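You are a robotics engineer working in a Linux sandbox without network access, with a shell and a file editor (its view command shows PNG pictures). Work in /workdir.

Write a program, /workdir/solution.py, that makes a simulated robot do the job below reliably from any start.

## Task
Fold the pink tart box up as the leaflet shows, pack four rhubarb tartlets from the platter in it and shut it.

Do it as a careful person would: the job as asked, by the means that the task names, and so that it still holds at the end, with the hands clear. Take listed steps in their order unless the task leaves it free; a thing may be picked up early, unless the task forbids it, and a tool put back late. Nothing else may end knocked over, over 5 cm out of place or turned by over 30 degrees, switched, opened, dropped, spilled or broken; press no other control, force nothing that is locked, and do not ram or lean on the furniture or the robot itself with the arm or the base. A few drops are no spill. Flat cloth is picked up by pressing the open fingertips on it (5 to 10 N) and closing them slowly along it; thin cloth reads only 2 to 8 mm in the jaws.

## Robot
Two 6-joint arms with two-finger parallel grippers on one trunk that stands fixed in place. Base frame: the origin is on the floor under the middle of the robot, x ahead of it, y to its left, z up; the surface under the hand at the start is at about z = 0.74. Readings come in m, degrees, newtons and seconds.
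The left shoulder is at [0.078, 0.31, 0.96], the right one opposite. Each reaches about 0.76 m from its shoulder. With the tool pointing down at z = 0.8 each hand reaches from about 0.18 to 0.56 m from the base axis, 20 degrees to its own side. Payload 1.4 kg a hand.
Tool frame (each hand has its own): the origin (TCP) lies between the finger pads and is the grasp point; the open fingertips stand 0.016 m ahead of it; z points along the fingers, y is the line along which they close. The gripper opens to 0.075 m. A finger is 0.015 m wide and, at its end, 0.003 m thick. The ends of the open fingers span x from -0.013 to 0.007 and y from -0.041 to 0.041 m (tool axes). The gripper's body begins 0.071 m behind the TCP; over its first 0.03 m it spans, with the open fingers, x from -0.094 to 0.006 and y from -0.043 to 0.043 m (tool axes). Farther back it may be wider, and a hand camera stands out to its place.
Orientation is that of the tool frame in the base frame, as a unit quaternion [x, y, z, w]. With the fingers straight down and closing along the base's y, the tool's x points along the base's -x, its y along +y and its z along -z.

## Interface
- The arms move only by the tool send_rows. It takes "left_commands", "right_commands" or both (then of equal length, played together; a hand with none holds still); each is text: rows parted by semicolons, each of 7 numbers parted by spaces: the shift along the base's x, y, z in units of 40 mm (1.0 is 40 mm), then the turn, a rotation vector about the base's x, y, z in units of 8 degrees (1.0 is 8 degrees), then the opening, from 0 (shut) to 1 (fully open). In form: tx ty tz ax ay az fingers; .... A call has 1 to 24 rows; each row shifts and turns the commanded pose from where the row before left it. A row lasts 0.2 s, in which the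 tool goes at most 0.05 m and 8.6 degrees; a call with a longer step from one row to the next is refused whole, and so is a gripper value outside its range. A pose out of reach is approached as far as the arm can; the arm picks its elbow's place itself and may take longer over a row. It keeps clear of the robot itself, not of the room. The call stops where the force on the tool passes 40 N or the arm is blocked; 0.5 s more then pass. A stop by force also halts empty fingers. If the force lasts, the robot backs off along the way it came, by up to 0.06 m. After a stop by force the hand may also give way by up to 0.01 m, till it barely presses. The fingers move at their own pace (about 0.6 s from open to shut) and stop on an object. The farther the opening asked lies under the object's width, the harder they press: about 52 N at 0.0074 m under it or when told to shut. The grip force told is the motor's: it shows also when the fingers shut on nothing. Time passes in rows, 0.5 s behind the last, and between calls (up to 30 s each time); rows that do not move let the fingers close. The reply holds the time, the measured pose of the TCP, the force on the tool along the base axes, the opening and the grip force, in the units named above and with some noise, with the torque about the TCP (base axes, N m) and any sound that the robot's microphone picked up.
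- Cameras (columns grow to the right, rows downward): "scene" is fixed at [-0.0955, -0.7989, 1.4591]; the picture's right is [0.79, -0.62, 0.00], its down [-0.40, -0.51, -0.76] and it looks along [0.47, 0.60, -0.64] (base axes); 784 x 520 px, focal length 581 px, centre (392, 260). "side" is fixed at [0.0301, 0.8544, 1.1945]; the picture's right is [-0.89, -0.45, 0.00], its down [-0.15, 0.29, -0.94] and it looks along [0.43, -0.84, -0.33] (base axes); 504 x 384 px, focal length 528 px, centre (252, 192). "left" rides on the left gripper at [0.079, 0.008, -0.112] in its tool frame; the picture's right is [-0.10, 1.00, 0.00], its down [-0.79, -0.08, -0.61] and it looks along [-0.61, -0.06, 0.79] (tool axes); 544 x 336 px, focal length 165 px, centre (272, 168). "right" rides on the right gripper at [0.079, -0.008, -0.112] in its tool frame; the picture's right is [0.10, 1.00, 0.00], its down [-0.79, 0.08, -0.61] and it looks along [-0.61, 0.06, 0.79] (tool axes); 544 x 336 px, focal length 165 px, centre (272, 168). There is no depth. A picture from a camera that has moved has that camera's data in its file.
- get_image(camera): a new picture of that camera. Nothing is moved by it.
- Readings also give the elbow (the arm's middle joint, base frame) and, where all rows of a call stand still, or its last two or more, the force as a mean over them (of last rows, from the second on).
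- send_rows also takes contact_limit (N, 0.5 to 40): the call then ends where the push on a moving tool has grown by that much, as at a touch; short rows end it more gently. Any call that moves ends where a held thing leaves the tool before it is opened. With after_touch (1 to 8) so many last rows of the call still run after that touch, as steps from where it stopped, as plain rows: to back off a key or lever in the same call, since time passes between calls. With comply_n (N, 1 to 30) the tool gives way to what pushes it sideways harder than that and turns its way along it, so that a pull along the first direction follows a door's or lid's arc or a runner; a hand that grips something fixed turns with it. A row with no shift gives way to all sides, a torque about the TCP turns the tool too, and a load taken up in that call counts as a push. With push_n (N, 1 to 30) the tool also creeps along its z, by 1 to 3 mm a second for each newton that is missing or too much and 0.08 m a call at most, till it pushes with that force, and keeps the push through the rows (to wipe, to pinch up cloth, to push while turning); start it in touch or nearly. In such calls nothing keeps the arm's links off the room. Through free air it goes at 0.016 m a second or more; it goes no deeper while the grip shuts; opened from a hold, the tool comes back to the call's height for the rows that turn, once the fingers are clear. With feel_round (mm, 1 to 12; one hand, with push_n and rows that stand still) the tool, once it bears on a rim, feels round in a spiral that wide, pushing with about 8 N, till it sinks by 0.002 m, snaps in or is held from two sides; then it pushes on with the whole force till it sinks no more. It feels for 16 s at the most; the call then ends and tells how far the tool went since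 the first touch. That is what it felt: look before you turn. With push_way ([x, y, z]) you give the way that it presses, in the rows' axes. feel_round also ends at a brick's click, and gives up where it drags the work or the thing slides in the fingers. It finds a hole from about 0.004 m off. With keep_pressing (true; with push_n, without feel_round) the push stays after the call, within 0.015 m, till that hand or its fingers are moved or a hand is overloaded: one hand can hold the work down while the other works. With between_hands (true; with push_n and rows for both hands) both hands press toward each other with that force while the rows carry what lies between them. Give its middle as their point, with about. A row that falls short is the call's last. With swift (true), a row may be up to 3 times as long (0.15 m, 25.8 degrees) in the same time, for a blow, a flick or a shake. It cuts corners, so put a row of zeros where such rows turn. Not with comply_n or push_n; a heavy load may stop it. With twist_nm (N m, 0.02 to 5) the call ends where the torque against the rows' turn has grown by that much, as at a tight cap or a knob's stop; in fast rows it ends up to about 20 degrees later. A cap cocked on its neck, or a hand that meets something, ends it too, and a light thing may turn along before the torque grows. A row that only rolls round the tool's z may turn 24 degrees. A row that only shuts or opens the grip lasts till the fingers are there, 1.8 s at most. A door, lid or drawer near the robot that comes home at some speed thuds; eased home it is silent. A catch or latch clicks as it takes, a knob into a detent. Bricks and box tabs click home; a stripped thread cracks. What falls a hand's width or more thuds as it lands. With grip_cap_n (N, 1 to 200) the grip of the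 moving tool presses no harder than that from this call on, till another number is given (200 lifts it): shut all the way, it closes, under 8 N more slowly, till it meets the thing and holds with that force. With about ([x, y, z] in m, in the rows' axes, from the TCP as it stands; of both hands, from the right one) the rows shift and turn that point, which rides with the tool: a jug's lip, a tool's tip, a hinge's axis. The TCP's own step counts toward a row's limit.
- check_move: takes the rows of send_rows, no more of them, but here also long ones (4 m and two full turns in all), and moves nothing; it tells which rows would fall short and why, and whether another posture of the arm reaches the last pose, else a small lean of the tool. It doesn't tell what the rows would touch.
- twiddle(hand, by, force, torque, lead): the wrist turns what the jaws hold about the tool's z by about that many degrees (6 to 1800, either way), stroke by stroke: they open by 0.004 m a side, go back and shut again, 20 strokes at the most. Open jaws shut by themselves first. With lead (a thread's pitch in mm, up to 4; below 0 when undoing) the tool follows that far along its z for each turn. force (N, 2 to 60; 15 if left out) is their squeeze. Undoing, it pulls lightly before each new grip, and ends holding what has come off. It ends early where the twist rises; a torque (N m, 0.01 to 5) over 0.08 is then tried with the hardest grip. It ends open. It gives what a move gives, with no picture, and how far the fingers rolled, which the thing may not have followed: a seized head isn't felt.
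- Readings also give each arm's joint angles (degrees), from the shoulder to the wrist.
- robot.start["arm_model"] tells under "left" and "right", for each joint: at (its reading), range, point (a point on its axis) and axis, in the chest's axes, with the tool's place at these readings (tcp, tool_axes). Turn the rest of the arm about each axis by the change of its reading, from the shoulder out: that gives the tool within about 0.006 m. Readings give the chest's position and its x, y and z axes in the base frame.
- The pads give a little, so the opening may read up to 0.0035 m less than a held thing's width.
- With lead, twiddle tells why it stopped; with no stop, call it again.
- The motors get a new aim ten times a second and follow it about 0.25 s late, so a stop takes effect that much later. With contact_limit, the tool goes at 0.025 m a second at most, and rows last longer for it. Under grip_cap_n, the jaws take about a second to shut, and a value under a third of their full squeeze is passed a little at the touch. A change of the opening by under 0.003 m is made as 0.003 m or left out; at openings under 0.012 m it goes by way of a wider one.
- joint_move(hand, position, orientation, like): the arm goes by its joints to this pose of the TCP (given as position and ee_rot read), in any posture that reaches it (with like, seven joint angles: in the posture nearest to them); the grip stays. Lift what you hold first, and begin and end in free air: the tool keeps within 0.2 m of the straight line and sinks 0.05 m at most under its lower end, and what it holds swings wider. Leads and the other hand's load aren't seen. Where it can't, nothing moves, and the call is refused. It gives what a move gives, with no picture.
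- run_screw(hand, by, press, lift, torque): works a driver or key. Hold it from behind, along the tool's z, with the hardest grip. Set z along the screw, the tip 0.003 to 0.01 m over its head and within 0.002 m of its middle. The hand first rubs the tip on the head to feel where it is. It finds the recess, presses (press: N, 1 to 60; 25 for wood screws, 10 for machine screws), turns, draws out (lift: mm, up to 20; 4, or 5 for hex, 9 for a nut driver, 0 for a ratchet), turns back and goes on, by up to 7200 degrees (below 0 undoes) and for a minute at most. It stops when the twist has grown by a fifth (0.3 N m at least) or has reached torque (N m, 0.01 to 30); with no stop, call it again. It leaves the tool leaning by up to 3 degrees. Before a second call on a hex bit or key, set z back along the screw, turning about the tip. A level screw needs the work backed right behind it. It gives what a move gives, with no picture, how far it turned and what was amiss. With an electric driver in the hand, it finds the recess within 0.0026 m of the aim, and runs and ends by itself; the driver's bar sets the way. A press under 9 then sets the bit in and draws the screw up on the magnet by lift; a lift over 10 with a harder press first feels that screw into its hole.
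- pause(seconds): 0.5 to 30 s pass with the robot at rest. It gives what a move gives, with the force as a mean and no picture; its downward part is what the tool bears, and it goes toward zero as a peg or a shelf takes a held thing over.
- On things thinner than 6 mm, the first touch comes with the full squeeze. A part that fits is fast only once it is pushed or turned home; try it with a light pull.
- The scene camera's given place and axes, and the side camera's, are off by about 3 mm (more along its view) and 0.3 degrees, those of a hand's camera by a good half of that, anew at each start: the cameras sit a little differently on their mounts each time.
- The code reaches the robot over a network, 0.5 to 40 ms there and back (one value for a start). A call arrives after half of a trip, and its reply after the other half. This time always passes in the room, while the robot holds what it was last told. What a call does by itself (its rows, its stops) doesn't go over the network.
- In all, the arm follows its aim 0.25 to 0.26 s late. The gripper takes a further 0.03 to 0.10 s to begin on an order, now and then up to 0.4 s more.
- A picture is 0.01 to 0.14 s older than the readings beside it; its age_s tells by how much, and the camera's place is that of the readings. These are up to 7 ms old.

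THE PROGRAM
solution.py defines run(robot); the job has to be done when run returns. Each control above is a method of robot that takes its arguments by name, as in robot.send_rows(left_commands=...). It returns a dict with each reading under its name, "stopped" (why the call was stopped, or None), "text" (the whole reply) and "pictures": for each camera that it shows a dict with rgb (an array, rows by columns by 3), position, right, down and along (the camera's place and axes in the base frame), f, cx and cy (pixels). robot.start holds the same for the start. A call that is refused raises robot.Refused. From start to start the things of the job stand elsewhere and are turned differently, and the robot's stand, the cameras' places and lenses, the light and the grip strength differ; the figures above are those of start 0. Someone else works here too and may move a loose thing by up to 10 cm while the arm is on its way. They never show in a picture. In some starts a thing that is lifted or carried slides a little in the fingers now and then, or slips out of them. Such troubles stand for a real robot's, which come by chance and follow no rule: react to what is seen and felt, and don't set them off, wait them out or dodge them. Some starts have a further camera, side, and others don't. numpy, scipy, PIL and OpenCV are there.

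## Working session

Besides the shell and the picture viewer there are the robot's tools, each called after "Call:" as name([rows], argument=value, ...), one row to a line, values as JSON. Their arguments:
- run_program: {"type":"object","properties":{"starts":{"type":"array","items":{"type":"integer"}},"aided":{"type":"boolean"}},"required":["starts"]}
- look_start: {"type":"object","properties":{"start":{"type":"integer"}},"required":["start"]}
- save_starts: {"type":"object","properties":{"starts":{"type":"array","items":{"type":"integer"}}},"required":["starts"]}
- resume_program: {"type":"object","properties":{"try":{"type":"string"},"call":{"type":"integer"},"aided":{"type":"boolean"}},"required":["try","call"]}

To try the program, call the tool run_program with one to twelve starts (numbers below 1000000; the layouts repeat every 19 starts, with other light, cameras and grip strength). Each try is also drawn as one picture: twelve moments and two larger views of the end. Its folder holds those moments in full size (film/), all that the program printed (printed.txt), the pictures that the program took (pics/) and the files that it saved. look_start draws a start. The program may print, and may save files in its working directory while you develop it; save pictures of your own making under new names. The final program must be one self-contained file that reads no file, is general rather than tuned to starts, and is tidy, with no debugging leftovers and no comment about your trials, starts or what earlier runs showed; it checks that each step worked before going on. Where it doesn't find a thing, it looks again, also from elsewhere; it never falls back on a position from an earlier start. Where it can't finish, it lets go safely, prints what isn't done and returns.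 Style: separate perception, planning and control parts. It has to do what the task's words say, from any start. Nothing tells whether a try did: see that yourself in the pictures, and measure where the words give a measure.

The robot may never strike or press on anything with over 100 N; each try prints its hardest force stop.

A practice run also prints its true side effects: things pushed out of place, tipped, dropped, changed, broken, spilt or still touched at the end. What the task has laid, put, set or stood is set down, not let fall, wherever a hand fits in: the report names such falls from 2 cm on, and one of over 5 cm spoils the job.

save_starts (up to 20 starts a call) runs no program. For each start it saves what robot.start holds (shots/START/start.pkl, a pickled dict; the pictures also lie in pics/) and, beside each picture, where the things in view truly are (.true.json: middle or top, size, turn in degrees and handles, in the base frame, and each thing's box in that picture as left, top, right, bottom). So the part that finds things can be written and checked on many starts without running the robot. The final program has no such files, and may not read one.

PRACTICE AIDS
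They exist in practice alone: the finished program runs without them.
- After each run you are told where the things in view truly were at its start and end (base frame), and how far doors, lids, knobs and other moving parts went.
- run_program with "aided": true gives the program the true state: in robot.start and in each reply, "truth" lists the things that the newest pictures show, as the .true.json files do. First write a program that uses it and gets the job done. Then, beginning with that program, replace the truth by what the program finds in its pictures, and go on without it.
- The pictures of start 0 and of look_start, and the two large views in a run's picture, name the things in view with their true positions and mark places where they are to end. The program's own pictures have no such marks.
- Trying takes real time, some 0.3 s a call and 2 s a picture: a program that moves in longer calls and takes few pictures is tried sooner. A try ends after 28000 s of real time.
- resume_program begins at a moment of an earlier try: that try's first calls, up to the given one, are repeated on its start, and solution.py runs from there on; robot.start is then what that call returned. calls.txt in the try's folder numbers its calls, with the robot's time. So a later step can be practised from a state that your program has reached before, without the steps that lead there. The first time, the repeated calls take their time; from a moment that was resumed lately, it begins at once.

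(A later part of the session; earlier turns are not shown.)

```bash
cd /workdir && cat src/a_geometry.py src/b_arm.py src/c_box.py
```

```text
"""Fold the pink tart box, pack four tartlets in it and shut it."""
import copy
import itertools
import re

import cv2
import numpy as np
from scipy.spatial.transform import Rotation

# =====================================================================================
# Geometry and models
# =====================================================================================

X, Y, Z = np.eye(3)


def unit(v):
    v = np.asarray(v, float)
    return v / (np.linalg.norm(v, axis=-1, keepdims=True) + 1e-12)


def length(v):
    return np.linalg.norm(v, axis=-1)


def turn(vector):
    """Rotation matrix of a rotation vector (radians)."""
    return cv2.Rodrigues(np.asarray(vector, float))[0]


def turn_deg(axis, degrees):
    return turn(unit(axis) * np.radians(degrees))


def turn_vector(matrix):
    return Rotation.from_matrix(matrix[:3, :3]).as_rotvec()


def pose(rotation=None, position=(0, 0, 0)):
    result = np.eye(4)
    if rotation is not None:
        result[:3, :3] = rotation
    result[:3, 3] = position
    return result


def inverse(frame):
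    return pose(frame[:3, :3].T, -frame[:3, :3].T @ frame[:3, 3])


def apply(frames, points):
    """Map one point, or rows of points, by a pose or by each of a stack of poses."""
    points = np.asarray(points, float)
    if points.ndim == 1:
        return frames[..., :3, :3] @ points + frames[..., :3, 3]
    return points @ np.swapaxes(frames[..., :3, :3], -1, -2) + frames[..., None, :3, 3]


def shifted(frame, shift):
    return pose(frame[:3, :3], frame[:3, 3] + shift)


def about(point, axis, degrees):
    """The motion that turns about a line; many angles give a stack of motions."""
    (x, y, z), angle = unit(axis), np.radians(degrees)[..., None, None]
    screw = np.array([[0, -z, y, 0], [z, 0, -x, 0], [-y, x, 0, 0], [0, 0, 0, 0]])
    screw[:3, 3] = -screw[:3, :3] @ point
    return np.eye(4) + np.sin(angle) * screw + (1 - np.cos(angle)) * (screw @ screw)


def difference(a, b):
    """Shift and rotation vector that lead from pose a to pose b."""
    return np.r_[b[:3, 3] - a[:3, 3], turn_vector(b[:3, :3] @ a[:3, :3].T)]


def moved(frame, step):
    return pose(turn(step[3:]) @ frame[:3, :3], frame[:3, 3] + step[:3])


def heading(degrees):
    return np.array([np.cos(np.radians(degrees)), np.sin(np.radians(degrees)), 0.0])


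FULL_OPEN = 0.075
TIP = 0.016
TIPS, PALM = TIP * Z, np.array([-0.09, 0, -0.066])


class Arm:
    """Kinematics of one arm, from the robot's own arm model. Angles are in radians."""
    JOINTS = [0, 1, 3, 4, 5, 6]
    SQUARE = np.radians([0, 0, 90, 90, 90, 0])
    STIFFNESS = np.array([80, 80, 80, 10, 10, 10.0])

    def __init__(self, model, chest):
        self.low, self.high = np.radians(model["range"])[self.JOINTS].T
        self.zero = np.radians(model["at"])[self.JOINTS]
        self.points = apply(chest, model["point"])[self.JOINTS]
        self.axes = unit(np.array(model["axis"])[self.JOINTS] @ chest[:3, :3].T)
        axes = Rotation.from_matrix(np.array(model["tool_axes"]).T).as_matrix()
        self.tool = chest @ pose(axes, model["tcp"])
        self.stand = np.eye(4)
        self.tool, self.points, self.axes = self.chain(self.SQUARE)
        self.zero = self.SQUARE
        self.wrist = np.r_[self.points[5, :2], self.points[4, 2]]

    def displaced(self, motion, offsets):
        """This arm on a displaced stand, its joints off their readings by `offsets`."""
        arm = copy.copy(self)
        arm.stand = motion
        arm.low, arm.high = self.low + np.maximum(offsets, 0), self.high + np.minimum(offsets, 0)
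        return arm

    def links(self, q):
        """Motion of each link from the square posture; q may be a stack of postures."""
        motions = [self.stand]
        for j in range(6):
            angle = np.degrees(q[..., j] - self.zero[j])
            motions.append(motions[-1] @ about(self.points[j], self.axes[j], angle))
        return motions[1:]

    def forward(self, q):
        return self.links(q)[5] @ self.tool

    def chain(self, q):
        """Tool pose, and a point and the axis of each joint."""
        links = self.links(q)
        return (links[5] @ self.tool, np.array([apply(m, p) for m, p in zip(links, self.points)]),
                np.array([m[:3, :3] @ a for m, a in zip(links, self.axes)]))

    def jacobian(self, q):
        tool, points, axes = self.chain(q)
        return tool, np.vstack([np.cross(axes, tool[:3, 3] - points).T, axes.T])

    def solve(self, tools):
        """Postures for tool poses, and the degrees left to the nearest limit (< 0: none)."""
        motion = inverse(self.stand) @ tools @ inverse(self.tool)
        foot, shoulder, elbow, knuckle = self.points[:4]
        wrist = apply(motion, self.wrist) - foot
        azimuth = np.arctan2(wrist[..., 1], wrist[..., 0])
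        m = about(foot, Z, -np.degrees(azimuth)) @ motion
        pitch = np.arctan2(m[..., 0, 2], m[..., 2, 2])
        sway = -np.arcsin(np.clip(m[..., 1, 2], -1, 1))
        roll = np.arctan2(m[..., 1, 0], m[..., 1, 1])
        upper, fore, last = length([elbow - shoulder, knuckle - elbow, self.wrist - knuckle])
        out = length(wrist[..., :2]) + last * np.sin(pitch) - (shoulder - foot)[0]
        up = wrist[..., 2] + last * np.cos(pitch) - (shoulder - foot)[2]
        span, rise = np.hypot(out, up), np.arctan2(up, out)
        first, second = (np.arccos(np.clip((a * a + span ** 2 - b * b) / (2 * a * span), -1, 1))
                         for a, b in ((upper, fore), (fore, upper)))
        lean = np.pi / 2 - rise - first
        dip = second - rise + np.arcsin((knuckle - elbow)[2] / fore)
        q = self.SQUARE + np.stack([azimuth * self.axes[0, 2], lean, dip - lean, pitch - dip,
                                    sway * self.axes[4, 0], roll * self.axes[5, 2]], -1)
        stretch = first + second - 0.2 - 10 * np.maximum(0, span - upper - fore)
        return q, np.degrees(np.minimum(np.minimum(q - self.low, self.high - q).min(-1), stretch))

    def weight_torques(self, q):
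        """Rough torque (N m) of the arm's own weight on each joint."""
        tool, points, axes = self.chain(q)
        centres = [points[0], points[1:3].mean(0), points[2:4].mean(0), points[4],
                   points[5] - 0.03 * tool[:3, 2], points[5] + 0.05 * tool[:3, 2]]
        weights = np.array([0, 14, 10, 4.5, 4, 8.0])
        levers = [weights[j:] @ (centres[j:] - points[j]) for j in range(6)]
        return (axes * np.cross(levers, -Z)).sum(1)

    def strain(self, q, force, at=TIPS):
        """How far the aim has to lie beyond a posture for a point of the tool to push with a force."""
        links = self.links(q)
        tip = apply(links[5] @ self.tool, at)
        torques = [(m[..., :3, :3] @ axis * np.cross(tip - apply(m, point), force)).sum(-1)
                   for m, point, axis in zip(links, self.points, self.axes)]
        return np.stack(torques, -1) / self.STIFFNESS

    def balls(self, q, width):
        """Centres and radii of balls that cover the arm and its gripper."""
        links = self.links(q)
        shoulder, elbow, knuckle = self.points[1:4]
        crook, motor = elbow + (0.05, 0, 0.055), self.wrist + 0.06 * X
        parts = [(1, beads(shoulder, elbow, 0.05, 0.055, 6)),
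                 (2, beads(crook, knuckle, 0.045, 0.04, 6)),
                 (3, beads(self.wrist - 0.01 * X, motor, 0.038, 0.038, 3)),
                 (3, beads(knuckle, motor + 0.03 * Z, 0.03, 0.03, 2))]
        parts = [(apply(links[j], b[:, :3]), b[:, 3]) for j, b in parts]
        parts.append((gripper_centres(links[5] @ self.tool, width), GRIPPER[:, 3]))
        return np.concatenate([c for c, _ in parts], -2), np.concatenate([r for _, r in parts])


def beads(start, end, first_radius, last_radius, count):
    return np.linspace([*start, first_radius], [*end, last_radius], count)


def gripper_balls():
    """The shut gripper as balls in the tool frame, and the finger (-1, 0, 1) of each."""
    body = np.vstack(
        [beads((-0.044, 0, -0.135), (-0.044, 0, -0.11), 0.033, 0.033, 2),
         beads((0.0, 0, -0.128), (0.055, 0, -0.123), 0.014, 0.014, 3),
         [(0.085, 0, -0.12, 0.024)]]
        + [beads((x, -0.034, -0.074), (x, 0.034, -0.074), 0.018, 0.018, 3)
           for x in (-0.081, -0.044, -0.008)])
    finger = np.vstack(
        [beads((0.0, 0.002, 0.0145), (-0.007, 0.002, 0.0145), 0.002, 0.002, 2),
         beads((-0.001, 0.003, 0.006), (-0.004, 0.012, -0.044), 0.004, 0.012, 5),
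         beads((-0.013, 0.003, 0.006), (-0.05, 0.011, -0.042), 0.004, 0.011, 5),
         [(-0.083, 0.014, -0.06, 0.013)]])
    balls = np.vstack([body, finger, finger * (1, -1, 1, 1)])
    return balls, np.repeat([0, 1, -1], [len(body), len(finger), len(finger)])


def gripper_centres(tools, width):
    return apply(tools, GRIPPER[:, :3] + np.multiply.outer(width, np.outer(FINGER_SIDE, Y / 2)))


GRIPPER, FINGER_SIDE = gripper_balls()

# The die-cut of the box. Box frame: origin in the middle of the floor panel, y toward the
# rolled front wall, z up. The "near" side is at -x, the "far" side at +x.
CARD = 0.003
WALL = 0.0505
SIDE_X, EAR_Y, END_Y = 0.0865, 0.0882, 0.0916
TOP_Y, INNER_Y, TAB_Y = 0.1418, 0.1487, 0.1965
WING_X, WING_EDGE, FLAP_Y, FLAP_EDGE = 0.0825, 0.1228, 0.3145, 0.3555


class Panel:
    """A stiff convex piece of the blank; a positive angle folds it up and inward."""

    def __init__(self, parent, pivot, outward, outline):
        self.parent = parent
        self.pivot = np.array([*pivot, 0.0])
        self.outward = np.array([*outward, 0.0])
        self.axis = np.cross(self.outward, Z)
        outline = np.array(outline, float)
        if cv2.contourArea(outline.astype(np.float32), oriented=True) < 0:
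            outline = outline[::-1]
        self.outline = np.c_[outline, np.zeros(len(outline))]
        self.edges = np.roll(self.outline, -1, 0) - self.outline
        self.normals = np.cross(unit(self.edges), Z)
        self.offsets = (self.normals * self.outline).sum(1)
        self.depth = ((self.outline - self.pivot) @ self.outward).max()

    def outside_by(self, points):
        return (points @ self.normals.T - self.offsets).max(-1)


def die_cut():
    def both(half):
        return half + [(-x, y) for x, y in reversed(half)]

    rim = SIDE_X + WALL
    panels = {
        "floor": Panel(None, (0, 0), (1, 0), both([(SIDE_X, -END_Y), (SIDE_X, END_Y)])),
        "front": Panel("floor", (0, END_Y), (0, 1), both([(SIDE_X, END_Y), (SIDE_X, TOP_Y)])),
        "top": Panel("front", (0, TOP_Y), (0, 1), both([(0.0833, TOP_Y), (0.0833, INNER_Y)])),
        "inner": Panel("top", (0, INNER_Y), (0, 1), both([(0.0833, INNER_Y), (0.0818, TAB_Y)])),
        "back": Panel("floor", (0, -END_Y), (0, -1), both([(SIDE_X, -END_Y), (SIDE_X, -TOP_Y)])),
        "lid": Panel("back", (0, -TOP_Y), (0, -1), both([(WING_X, -TOP_Y), (WING_X, -FLAP_Y)])),
        "flap": Panel("lid", (0, -FLAP_Y), (0, -1), both([(0.0765, -FLAP_Y), (0.066, -FLAP_EDGE)])),
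    }
    for name, s in (("near", -1), ("far", 1)):
        def mirrored(points):
            return [(s * x, y) for x, y in points]

        panels[name] = Panel("floor", (s * SIDE_X, 0), (s, 0), mirrored(
            [(SIDE_X, -EAR_Y), (rim, -EAR_Y), (rim, EAR_Y), (SIDE_X, EAR_Y)]))
        for end, e, tip in (("front", 1, 0.1472), ("back", -1, 0.1447)):
            panels[f"{name} {end} ear"] = Panel(name, (s * 0.112, e * EAR_Y), (0, e), mirrored(
                [(0.0888, e * EAR_Y), (0.135, e * EAR_Y), (0.135, e * (tip - 0.02)),
                 (0.1255, e * tip), (0.0888, e * tip)]))
        panels[f"{name} wing"] = Panel("lid", (s * WING_X, -0.228), (s, 0), mirrored(
            [(WING_X, -0.1465), (0.0963, -0.1548), (0.1089, -0.1687), (WING_EDGE, -0.194),
             (WING_EDGE, -0.291), (WING_X, -0.307)]))
    return panels


PANELS = die_cut()
NAMES = list(PANELS)
# The inner wall with the narrow top strip, whose two creases bend like one.
ROLL = Panel("front", (0, TOP_Y + 0.002), (0, 1), PANELS["inner"].outline[:, :2])


def rest_angle(degrees):
    """Where a crease comes to rest after it has been held at an angle."""
    return 0.645 * (degrees - 12)


def lineage(name):
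    """The creases between a panel and the floor."""
    return [] if name == "floor" else [name] + lineage(PANELS[name].parent)


def slope_of(name, angles):
    """How far a panel with a level hinge is turned up from the table."""
    return sum(angles[n] for n in lineage(name) if PANELS[n].axis @ PANELS[name].axis > 0.5)


def panel_frames(angles):
    """For each panel, the map from the flat blank to the box frame."""
    frames = {"floor": np.eye(4)}
    for name in NAMES[1:]:
        panel = PANELS[name]
        frames[name] = frames[panel.parent] @ about(panel.pivot, panel.axis, angles.get(name, 0))
    return frames


def box_distance(points, frames, names=NAMES):
    """Distance of points (box frame) from the card."""
    result = np.inf
    for name in names:
        local = apply(inverse(frames[name]), points)
        beside = np.maximum(PANELS[name].outside_by(local), 0)
        result = np.minimum(result, np.hypot(beside, local[..., 2]))
    return result - CARD / 2
```

```bash
cd /workdir && cat src/e_plan.py src/e_plan2.py
```

```text
# =====================================================================================
# Planning
# =====================================================================================

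DOWN = np.diag([-1.0, 1.0, -1.0])
PLATE_CENTRE, PLATE_HALF = np.array([0, 0, 0.87]), np.array([0.15, 0.43, 0.03])
FINGER_BALLS = np.count_nonzero(FINGER_SIDE)


class Stuck(Exception):
    """A step cannot be done as things stand."""


def joint_path(arm, start, end, speed=1.0):
    """A smooth line in joint space, one posture a row."""
    frames = arm.forward(np.linspace(start, end, 6))
    steps = np.array([difference(a, b) for a, b in zip(frames, frames[1:])])
    rows = 5 * max(length(steps[:, :3]).max() / 0.04, length(steps[:, 3:]).max() / 0.13) / speed
    pace = np.cumsum([0.5] + [1.0] * int(rows) + [0.5, 0.2])
    return [start + (end - start) * t for t in pace / pace[-1]]


def line(start, end, step=0.01, degrees=6.0):
    """Tool poses on a straight line, without the first."""
    change = difference(start, end)
    count = 1 + int(max(length(change[:3]) / step, np.degrees(length(change[3:])) / degrees))
    return [moved(start, change * (i + 1) / count) for i in range(count)]


def tool_at(rotation, point, on_tool=(-0.0035, 0, TIP)):
    """The tool pose that puts a point of the tool on a point in space."""
    return pose(rotation, np.asarray(point) - rotation @ np.asarray(on_tool, float))


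def backed(tool, distance):
    return shifted(tool, -distance * tool[:3, 2])


def upright_tool(closing):
    """Rotation of a tool that points down and closes along a level direction."""
    return np.array([np.cross(closing, -Z), closing, -Z]).T


def leaning(yaw, lean):
    """Rotation of a tool that points `lean` degrees off straight down, toward a heading."""
    return turn_deg(Z, yaw) @ DOWN @ turn_deg(Y, -lean)


def fingertip(rotation, width=0.0, toward=Z):
    """In the tool frame, the lower corner of the end of the finger on one side."""
    return np.array([-0.0035 - 0.0055 * np.clip(10 * rotation[2, 0], -1, 1),
                     np.sign(rotation[:, 1] @ toward) * width / 2, TIP])


def placed(x, y, yaw):
    return pose(turn(Z * yaw), [x, y, TABLE + CARD / 2])


class Stroke:
    """One way to do a step: the poses (box frame) that a hand has to reach."""
    kind, steadied = "grip", None

    def __init__(self, side, cost=0.0, touches=(), **details):
        self.side, self.cost, self.touches = side, cost, list(touches)
        self.__dict__.update(details)

    def through(self, tools, width=FULL_OPEN, push=0.0):
        """Set the poses, with the opening and the downward push at each."""
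        self.tools = np.array(tools)
        self.width, self.push = (np.broadcast_to(value, len(self.tools)) for value in (width, push))
        return self


class Step:
    """The strokes that can do a step, and those with which the other hand can steady the box."""

    def __init__(self, angles, strokes, holders=None):
        self.strokes = clear_of_card(strokes, angles)
        self.holders = holders and clear_of_card(holders, angles)


def clear_of_card(strokes, angles):
    """The strokes in which the gripper meets no standing panel but those it is meant to."""
    frames = panel_frames(angles)
    standing = [n for n in NAMES if apply(frames[n], PANELS[n].outline)[:, 2].max() > 0.01]

    def clear(stroke):
        names = [n for n in standing if n not in stroke.touches]
        centres = gripper_centres(stroke.tools, stroke.width)
        return np.min(box_distance(centres, frames, names) - GRIPPER[:, 3]) > 0

    return [stroke for stroke in strokes if clear(stroke)]


def gap(balls, others):
    """Least distance between two sets of balls; the first may be a stack of sets."""
    (centres, radii), (other_centres, other_radii) = balls, others
    squares = ((centres ** 2).sum(-1)[..., None] + (other_centres ** 2).sum(-1)
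               - 2 * centres @ other_centres.T)
    return (np.sqrt(np.abs(squares)) - radii[:, None] - other_radii).min((-1, -2))


def merged(centres, radii):
    return centres.reshape(-1, 3), np.resize(radii, centres.size // 3)


class Planner:
    """Chooses strokes, places for the box and free paths. Room below 0 is too little."""
    PLACES = np.array(list(itertools.product(
        np.arange(0.28, 0.47, 0.02), np.arange(-0.39, -0.05, 0.03), np.radians(np.arange(-40, 33, 8)))))
    BORNE = np.array([(x, y, 0) for x in (-0.06, 0.06) for y in (0.08, -0.2)])
    SPARE = 0.35

    def __init__(self, tracker, table):
        self.tracker, self.table = tracker, table
        self.random = np.random.default_rng(0)

    def bodies(self, side, q, width):
        """An arm as balls: where it truly is, and where the robot's own keep-out takes it to be."""
        tracker = self.tracker
        return (tracker.arm(side).balls(q, width),
                tracker.arms[side].balls(q - tracker[side, "zero"], width))

    def room(self, side, q, width, beside=None, aim=False, picking=False):
        """Spare distance of an arm from the robot, the table and what stands on it."""
        true, read = self.bodies(side, q, width)
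        centres, radii = read[0][..., 3:, :], read[1][3:]
        plate = length(np.maximum(np.abs(centres - PLATE_CENTRE) - PLATE_HALF, 0)) - 0.02
        rooms = [(np.minimum(plate, length(centres[..., :2]) - 0.06) - radii).min(-1)]
        if beside is not None:
            rooms.append(gap(read, beside[1]) - 0.008)
        if not aim:
            centres, radii = true
            rooms.append((self.table.distance(centres) - 0.01 - radii)[..., :-FINGER_BALLS if picking else None].min(-1))
            rooms.append((centres[..., 2] - radii)[..., :-FINGER_BALLS].min(-1) - TABLE - CARD)
            if beside is not None:
                rooms.append(gap(true, beside[0]) - 0.004)
        return np.min(rooms, 0)

    def aims(self, stroke, q):
        """The aims that give a stroke's push in its postures."""
        return q + self.tracker.arm(stroke.side).strain(q, -np.outer(stroke.push, Z))

    def rate(self, stroke, boxes, beside=None):
        """How comfortable (up to 1) a stroke is with the box at each of some poses."""
        q, margin = self.tracker.arm(stroke.side).solve(boxes[:, None] @ stroke.tools)
        score = np.minimum((margin.min(1) - 2) / 8, 1)
        score[np.abs(np.diff(q, axis=1)).max((1, 2), initial=0) > 2] = -9
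        fit = score > 0
        if fit.any():
            q = q[fit]
            room = self.room(stroke.side, q, stroke.width, beside, picking=stroke.kind == "pick")
            if stroke.push.any():
                room = np.minimum(
                    room, self.room(stroke.side, self.aims(stroke, q), stroke.width, beside, True))
            score[fit] = np.minimum(score[fit], room.min(1) / 0.015)
        return score

    def obstacle(self, side, q, aims, width):
        """An arm in some postures as one obstacle for the other."""
        return (merged(*self.bodies(side, q, width)[0]),
                merged(*self.bodies(side, np.array([q, aims]), width)[1]))

    def standing(self, hand):
        return self.obstacle(hand.side, hand.q, hand.q + hand.aim - hand.motors, hand.width)

    def sweep(self, stroke, box):
        q = self.tracker.arm(stroke.side).solve(box @ stroke.tools)[0]
        part = slice(stroke.steadied)
        return self.obstacle(stroke.side, q[part], self.aims(stroke, q)[part], stroke.width[part])

    def ranked(self, strokes, box, beside=None, spare=0.0):
        """The possible strokes, best first."""
        rates = [(self.rate(stroke, box[None], beside)[0], stroke) for stroke in strokes]
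        return [s for rate, s in sorted(rates, key=lambda r: r[1].cost - r[0]) if rate > spare]

    def choose(self, step, box, spare=0.0):
        """The best stroke of a step and its holder, or None."""
        strokes = self.ranked(step.strokes, box, spare=spare)
        if step.holders is None:
            return (strokes[0], None) if strokes else None
        holders = self.ranked(step.holders, box, spare=spare)
        for stroke in strokes[:10]:
            others = [holder for holder in holders if holder.side != stroke.side]
            for holder in self.ranked(others, box, self.sweep(stroke, box), spare):
                return stroke, holder
        return None

    def free_places(self):
        """The places (x, y, yaw) to which the box can slide, and what is bad about each."""
        now, frames = self.tracker["place"], panel_frames(self.tracker.angles)
        rim = np.vstack([apply(frames[name], RIMS[name][0][::6]) for name in NAMES])
        places = np.vstack([now, self.PLACES])
        ways = np.array([[placed(*p) for p in np.linspace(now, place, 6)] for place in places])
        clear = self.table.distance(apply(ways, rim)).min(-1)
        borne = self.table.support(apply(ways[:, -1], self.BORNE)).min(-1)
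        free = (clear.min(1) >= min(clear[0, 0], 0.015) - 0.003) & (clear[:, -1] > 0.015) & (borne > -0.04)
        free[0] = True
        cost = length((places - now) * (1, 1, 0.2)) - 25 * np.minimum(borne, 0)
        cost[1:] += 0.3
        return places[free], cost[free]

    def best_place(self, steps):
        """A pose of the box that suits the first step and, if it can, those that follow."""
        places, cost = self.free_places()
        boxes = np.array([placed(*place) for place in places])
        gains, parts = [], []
        for k, step in enumerate(steps):
            groups = [step.strokes, step.holders or []]
            rates = [np.reshape([self.rate(s, boxes) for s in group], (-1, len(boxes))) for group in groups]
            gain = np.zeros(len(boxes))
            for stroke, rate in zip(step.strokes, rates[0]):
                others = [holder.side != stroke.side for holder in groups[1]]
                if step.holders is not None:
                    rate = np.minimum(rate, rates[1][others].max(0, initial=0))
                gain = np.maximum(gain, (rate > self.SPARE) * (2 + rate - stroke.cost))
            gains.append((gain + 20 * (gain > 0) * (k == 0)) * 0.8 ** k)
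            parts.append([list(zip(group, rate)) for group, rate in zip(groups, rates)])
        gains, checked = np.array(gains), set()
        while True:
            score = (gains * np.cumprod(gains > 0, 0)).sum(0) - cost
            best = score.argmax()
            if gains[0, best] == 0:
                raise Stuck("there is no place on the table where the hands can do it")
            if best in checked:
                return boxes[best]
            checked.add(best)
            for k, step in enumerate(steps):
                if step.holders is not None and gains[:k + 1, best].all():
                    part = copy.copy(step)
                    part.strokes, part.holders = (
                        [s for s, rate in group if rate[best] > self.SPARE] for group in parts[k])
                    if not self.choose(part, boxes[best], self.SPARE):
                        gains[k] *= np.minimum(1, 0.9 + 2 * length((places - places[best]) * (1, 0.5, 0.15)))
                        gains[k, best] = 0

    def route(self, side, start, end, width, beside):
        """Postures to go by, on a way that keeps clear of everything."""
        arm, to_box, frames = self.tracker.arm(side), inverse(self.tracker.box), panel_frames(self.tracker.angles)

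        def room(q):
            centres, radii = arm.balls(q, width)
            card = (box_distance(apply(to_box, centres), frames) - radii).min(-1)
            low = (centres[..., 2] - radii).min(-1) - TABLE
            return np.min([self.room(side, q, width, beside) + 0.015, card, low], 0)

        need = min(0.025, room(start) - 0.003, room(end) - 0.003)
        if room(np.linspace(start, end, 30)).min() >= need:
            return [end]
        for spread in (0.15, 0.3, 0.5, 0.8):
            offsets = spread * (self.random.normal(size=(40, 1, 6)) * 0.6 + (0, -0.6, -0.3, 0.5, 0, 0))
            vias = np.linspace(start, end, 7)[[1, 5]] + offsets
            vias = np.clip(vias, arm.low + 0.1, arm.high - 0.1)
            legs = [(start, vias[:, 0]), (vias[:, 0], vias[:, 1]), (vias[:, 1], end)]
            q = np.concatenate([np.linspace(a, b, n) for (a, b), n in zip(legs, (8, 20, 8))])
            rooms = room(q)
            good = (rooms.min(0) >= need) & (np.abs(arm.solve(arm.forward(q))[0] - q).max((0, 2)) < 0.05)
            if good.any():
                score = 20 * np.minimum(rooms, 0.04).mean(0) - 0.3 * length(offsets[:, 0])
                return [*vias[np.where(good, score, -np.inf).argmax()], end]
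        raise Stuck("no free way for the arm")


BITE = 0.024
PINCH_PUSH, PIN_PUSH = 26, 24


def hinge_grips(name, leans=(12, 24), places=(0, 0.025, -0.025)):
    """Tool rotations and hinge points from which a panel with a level hinge is worked."""
    panel = ROLL if name == "inner" else PANELS[name]
    return [Stroke(side, 0.3 * (lean / leans[-1]) ** 2 + 2 * abs(along),
                   [n for n in NAMES if name in lineage(n)] + lineage(name), name=name, panel=panel,
                   rotation=turn_deg(panel.outward, lean) @ upright_tool(flip * panel.outward),
                   hinge=panel.pivot + along * np.abs(panel.axis))
            for side, flip, lean, along in itertools.product(
                SIDES, (1, -1), [0, *leans, *np.negative(leans)], places)]


def pinch_pose(stroke, tilt, width, inset):
    """The inner fingertip stands on the card, `inset` inside a panel's hinge."""
    panel = stroke.panel
    return tool_at(turn_deg(panel.axis, tilt) @ stroke.rotation,
                   stroke.hinge - inset * panel.outward + CARD / 2 * Z,
                   fingertip(stroke.rotation, width, -panel.outward))


def outer_pose(stroke, tilt, width, out, up=-CARD / 2):
    """The outer fingertip is `out` beyond a panel's hinge and `up` above it."""
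    panel = stroke.panel
    return tool_at(turn_deg(panel.axis, tilt) @ stroke.rotation,
                   stroke.hinge + out * panel.outward + up * Z,
                   fingertip(stroke.rotation, width, panel.outward))


def span_poses(stroke, tips):
    """Tool poses and openings for pairs of inner and outer fingertip places (out, up)."""
    inner, outer = np.swapaxes(tips, 0, 1)
    out, up = (outer - inner).T
    widths, tilts = np.hypot(out, up), np.degrees(np.arctan2(up, out))
    return np.array([outer_pose(stroke, *row) for row in np.c_[tilts, widths, outer]]), widths


def on_face(degrees, radius):
    """A point (out from the hinge, up) on the outer face of a panel."""
    return (radius * heading(degrees) + CARD / 2 * heading(degrees - 90))[:2]


def clasp_pose(stroke, degrees, bite=BITE, tilt=0.0):
    """Tool pose and opening with a raised panel's rim `bite` up the outer finger and the
    inner fingertip on its face."""
    panel, slant = stroke.panel, np.radians(degrees - tilt)
    rim = apply(about(stroke.hinge, panel.axis, degrees),
                stroke.hinge + panel.depth * panel.outward - CARD / 2 * Z)
    width = (bite * np.cos(slant) + CARD) / np.sin(slant)
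    on_tool = fingertip(stroke.rotation, width, panel.outward) - bite * Z
    return tool_at(turn_deg(panel.axis, tilt) @ stroke.rotation, rim, on_tool), width


def face_pose(stroke, degrees):
    """The jaws hold a panel flat between them."""
    return clasp_pose(stroke, degrees, BITE, degrees - 90)[0]


def pinch_step(angles, name):
    """Pinch a flat panel up and clasp it."""
    strokes = hinge_grips(name)
    for stroke in strokes:
        stroke.tilt = 48 if name == "inner" else 36
        down = outer_pose(stroke, -4, FULL_OPEN, stroke.panel.depth + 0.009)
        stroke.through([shifted(down, 0.07 * Z), down, pinch_pose(stroke, stroke.tilt, 0.05, 0),
                        face_pose(stroke, 90)],
                       [FULL_OPEN, FULL_OPEN, 0.06, 0.03], [0, PINCH_PUSH, PINCH_PUSH, 0])
    return Step(angles, strokes)


def crease_step(angles, name, degrees):
    """Clasp a raised panel and bend it past upright."""
    strokes = hinge_grips(name)
    for stroke in strokes:
        down, back = clasp_pose(stroke, 35)[0], face_pose(stroke, 82)
        stroke.through([shifted(down, 0.07 * Z), down, face_pose(stroke, degrees), backed(back, 0.06)],
                       [FULL_OPEN, FULL_OPEN, 0, 0.03])
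    return Step(angles, strokes)


def flatten_step(angles, name, degrees):
    """One fingertip holds the card down while the other lays a standing panel over on it."""
    strokes = hinge_grips(name)
    depth = PANELS[name].depth
    inner = np.array([-depth - 0.004, CARD / 2])
    outers = [inner + FULL_OPEN * heading(tilt)[:2] for tilt in (4, 12)]
    outers += [on_face(*point) for point in np.linspace((90, 0.55 * depth), (degrees, 0.7 * depth), 8)]
    for stroke in strokes:
        stroke.way, stroke.widths = span_poses(stroke, [(inner, outer) for outer in outers])
        stroke.through([shifted(stroke.way[0], 0.07 * Z), *stroke.way[[0, 5, -1]]],
                       stroke.widths[[0, 0, 5, -1]], [0, PIN_PUSH, PIN_PUSH, PIN_PUSH])
    return Step(angles, strokes)


def hold_strokes(name, degrees, places=(0, 0.05, -0.05)):
    """Take a standing panel by its faces."""
    strokes = hinge_grips(name, (20, 40), places)
    for stroke in strokes:
        grip = face_pose(stroke, degrees)
        stroke.through([backed(grip, 0.06), grip], [0.04, 0.01])
    return strokes


def pin_strokes(spots):
    """The shut fingertips hold card down on the table."""
    strokes = []
    for side, spot, yaw, lean in itertools.product(SIDES, spots, range(-90, 91, 30), (0, 25, 50)):
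        rotation = leaning(yaw, lean)
        down = tool_at(rotation, (*spot, CARD / 2), fingertip(rotation))
        strokes.append(Stroke(side, 0.004 * lean, kind="pin").through(
            [shifted(down, 0.075 * Z), down], 0, [0, PIN_PUSH]))
    return strokes


def ear_seat(wall, degrees, angles):
    """The spot on a back ear's upper edge on which a fingertip holds its side wall."""
    ear = f"{wall} back ear"
    return apply(panel_frames({wall: degrees, ear: angles[ear]})[ear], 0.13 * PANELS[wall].outward - 0.135 * Y)


def straddle_strokes(angles):
    """The open fingertips stand on both back ears, which keeps both side walls upright."""
    near, far = (ear_seat(wall, 92, angles) for wall in ("near", "far"))
    strokes = []
    for side, flip, lean in itertools.product(SIDES, (1, -1), (8, 16)):
        rotation = turn_deg(X, lean) @ upright_tool(flip * unit((far - near) * (1, 1, 0)))
        down = tool_at(rotation, (near + far) / 2)
        strokes.append(Stroke(side, lean / 60, ["near back ear", "far back ear"], kind="straddle").through(
            [shifted(down, 0.06 * Z), down], FULL_OPEN, [0, 18]))
    return strokes


def ear_pose(stroke, degrees):
    return panel_frames({stroke.wall: stroke.upright, stroke.name: degrees})[stroke.name] @ stroke.grip


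def ear_step(angles, name):
    """Take an ear from above by its faces and twist it in."""
    ear, strokes = PANELS[name], []
    wall = PANELS[ear.parent]
    spot = wall.pivot + 0.026 * wall.outward + (EAR_Y + 0.04) * ear.outward
    locked = angles["front"] > 80
    for side, flip, upright, lean, degrees in itertools.product(
            SIDES, (1, -1), (89,) if locked else (86, 80), (0, 12, -12), (156,) if locked else (156, 144, 128)):
        rotation = np.array([np.cross(flip * Z, -wall.outward), flip * Z, -wall.outward]).T
        stroke = Stroke(side, abs(lean) / 60 + (156 - degrees) / 40, lineage(name), name=name,
                        wall=ear.parent, upright=upright, degrees=degrees,
                        grip=tool_at(turn_deg(Z, lean) @ rotation, spot, (-0.008, 0, TIP)))
        tools = [ear_pose(stroke, a) for a in np.linspace(max(angles[name], -12), degrees, 5)]
        strokes.append(stroke.through([backed(tools[0], 0.05), *tools, backed(tools[2], 0.06)], 0.03))
    other = "far" if ear.parent == "near" else "near"
    places = [0.055] + [0.12] * bool(angles[f"{other} front ear"] < 8)
    return Step(angles, strokes, tray_holds(angles) if locked else hold_strokes(other, angles[other] + 3, places)
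                + hold_strokes("inner", slope_of("inner", angles) + 3, (0, 0.06, -0.06)))


# Angles of the front wall and of the roll on it while the hand that holds the roll lifts both.
FRONT_LIFT = [(0, 68), (14, 70), (28, 64), (40, 54), (20, 60)]
# Ways of the outer fingertip (tilt, distance out from the hinge, height): from under the
# front wall till that stands, and from behind the half-raised wall till that stands.
FRONT_SHOVE = [(-45, 0.085, 0.08), (-45, 0.07, 0.003), (-45, 0.039, 0.005), (-45, 0.034, 0.02),
               (-45, 0.0, 0.04), (-45, 0.04, 0.04), (-45, 0.085, 0.08)]
FRONT_PUSH = [(-52, 0.09, 0.07), (-52, 0.038, 0.02), (-52, 0.002, 0.036)]
# The inner fingertip strokes the inner wall in and down, which draws the top strip over:
# its distance out from the hinge, its height, and the height of the outer fingertip.
FRONT_ROLL = [(-0.023, 0.072, 0.037), (-0.025, 0.06, 0.036), (-0.027, 0.049, 0.034),
              (-0.029, 0.033, 0.027), (-0.022, 0.015, 0.015), (-0.011, 0.009, 0.009)]


def lift_step(angles):
    """Lift the front wall by the inner wall and push it upright from below."""
    strokes, front = hinge_grips("inner", (15, 30), (0,)), PANELS["front"]
    for stroke in strokes:
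        lift = [about(front.pivot, front.axis, wall) @ face_pose(stroke, roll) for wall, roll in FRONT_LIFT]
        stroke.lift = np.array([backed(lift[0], 0.05), *lift, backed(lift[-1], 0.05)])
        stroke.panel, stroke.hinge = front, front.pivot
        stroke.shove = np.array([outer_pose(stroke, tilt, FULL_OPEN, *at) for tilt, *at in FRONT_SHOVE])
        stroke.through([*stroke.lift, *stroke.shove], 0.05)
    return Step(angles, strokes, pin_strokes([(0, -0.03)]))


def roll_step(angles):
    """Push the front wall upright, roll the inner wall in and press it home with the palm."""
    strokes = []
    for stroke in hinge_grips("front", (12,), (0.045, -0.045)):
        if stroke.rotation[0, 0] * stroke.hinge[0] < 0:
            continue
        stroke.shove = np.array([outer_pose(stroke, tilt, FULL_OPEN, *at) for tilt, *at in FRONT_PUSH])
        stroke.roll, stroke.widths = span_poses(stroke, [((out, up), on_face(90, height)) for out, up, height in FRONT_ROLL])
        upright = upright_tool(stroke.rotation[:, 1])
        stroke.seat = np.array([
            tool_at(upright @ turn_deg(Y, lean), stroke.hinge - 0.0035 * Y + height * Z, (-0.011, 0, TIP))
            for lean, height in ((10, 0.012), (18, 0.012), (25, 0.012))])
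        stroke.away = np.array([stroke.seat[1], backed(stroke.seat[0], 0.06)])
        stroke.touches += ["near front ear", "far front ear", "near", "far"]
        strokes.append(stroke.through([*stroke.shove, *stroke.roll, *stroke.seat, *stroke.away], 0.05))
    return Step(angles, strokes, straddle_strokes(angles))


LID_HELD = 116  # degrees of the lid's way up to which the box is steadied


def lid_angles(degrees):
    """The back wall rises first, then the lid goes over; 180 degrees is shut."""
    back = np.interp(degrees, (0, 25, 104), (0, 25, 90))
    return {"back": back, "lid": degrees - back}


def lid_frame(degrees):
    return panel_frames(lid_angles(degrees))["lid"]


def tray_holds(angles):
    """Grips on the locked walls that leave the lid room to go past upright."""
    strokes = [stroke for wall in ("near", "far") for stroke in hold_strokes(wall, 88, (0.05, 0.075))]
    strokes += [stroke.through([shifted(tool, -0.0035 * Y) for tool in stroke.tools], stroke.width)
                for stroke in hold_strokes("front", 90)]
    return clear_of_card(strokes, {**angles, **lid_angles(LID_HELD + 4)})


# Angles of the back wall and the lid while the hand on the flap lifts both.
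BACK_LIFT = [(0, 0), (8, 8), (20, 12), (36, 12), (52, 12), (66, 12), (46, 6), (26, 0)]


def back_step(angles):
    """Lift the lid by its flap, which bends the back wall up."""
    strokes = hinge_grips("flap", (15, 30, 45), (0, -0.04))
    for stroke in strokes:
        grip = face_pose(stroke, angles["flap"] - 3)
        tools = [panel_frames({"back": back, "lid": lid})["lid"] @ grip for back, lid in BACK_LIFT]
        stroke.through([backed(tools[0], 0.06), *tools, backed(tools[-1], 0.06)], 0.04)
    return Step(angles, strokes, tray_holds(angles))


def lid_pose(stroke, degrees):
    """The shut fingers touch the outside of the lid; the hand rises as the lid goes down."""
    lid, lean = lid_frame(degrees), np.interp(degrees, (70, 160), (stroke.lean, 20))
    rotation = leaning(stroke.yaw, lean) @ turn_deg(Z, stroke.roll)
    tool = tool_at(rotation, apply(lid, (-0.056, 0.03 - FLAP_Y, -CARD / 2)))
    centres, radii = gripper_centres(inverse(lid) @ tool, 0.0), GRIPPER[:, 3]
    beside = np.maximum(PANELS["lid"].outside_by(centres), 0)
    over = beside < radii
    depth = (centres[over, 2] + np.sqrt(radii[over] ** 2 - beside[over] ** 2)).max() + CARD / 2
    return shifted(tool, -depth * lid[:3, 2])


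def lid_step(angles):
    """Push the back wall upright and the lid on till it is shut."""
    strokes, start = [], slope_of("lid", angles) - 3
    for side, yaw, lean, roll in itertools.product(SIDES, (-20, 0, 20, 40), (50, 60, 70), (70, 90)):
        stroke = Stroke(side, abs(yaw - 10) / 100 + abs(lean - 60) / 100, NAMES, yaw=yaw, lean=lean, roll=roll, steadied=7)
        tools = [lid_pose(stroke, a) for a in (*np.linspace(start, LID_HELD, 6), 140, 160, 180)]
        strokes.append(stroke.through([backed(tools[0], 0.06), *tools], 0.0))
    return Step(angles, strokes, tray_holds(angles))


# Places of the tartlets on the floor of the box, the back row first.
SPOTS = np.array([(x, y - 0.002, CARD / 2) for y in (-0.035, 0.035) for x in (0.035, -0.035)])
LEANS = (0, 12, 24, 34)
TART_OPENING, CARRY_HEIGHT = 0.065, 0.062


def tart_pose(yaw, lean, spot):
    """The pads are on the rim of a tartlet that stands on a spot."""
    return tool_at(leaning(yaw, lean), spot + 0.021 * Z, (-0.003, 0, 0.005))


def pack_step(angles, spot, grasps):
    """Set a tartlet down in the box; `grasps` are the hands and leans that can pick it up."""
    strokes, frames = [], panel_frames(angles)
    others = SPOTS[length(SPOTS - spot) > 0.03]
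    for (side, lean), yaw in itertools.product(grasps, range(-180, 180, 15)):
        down = tart_pose(yaw, lean, spot)
        centres = gripper_centres(down, TART_OPENING)
        room = (np.minimum(box_distance(centres, frames, NAMES[1:]), tart_distance(centres, others)) - GRIPPER[:, 3]).min()
        if room > 0.002:
            stroke = Stroke(side, lean / 100 - 60 * min(room, 0.008), yaw=yaw, lean=lean)
            strokes.append(stroke.through([shifted(down, CARRY_HEIGHT * Z), down], TART_OPENING))
    return Step(angles, strokes)


def pick_strokes(spot):
    """Take a tartlet that stands on a spot (box frame)."""
    strokes = []
    for side, lean, yaw in itertools.product(SIDES, LEANS, range(-180, 180, 15)):
        down = tart_pose(yaw, lean, spot)
        strokes.append(Stroke(side, kind="pick", yaw=yaw, lean=lean).through(
            [shifted(down, (CARRY_HEIGHT - spot[2]) * Z), down]))
    return strokes
```

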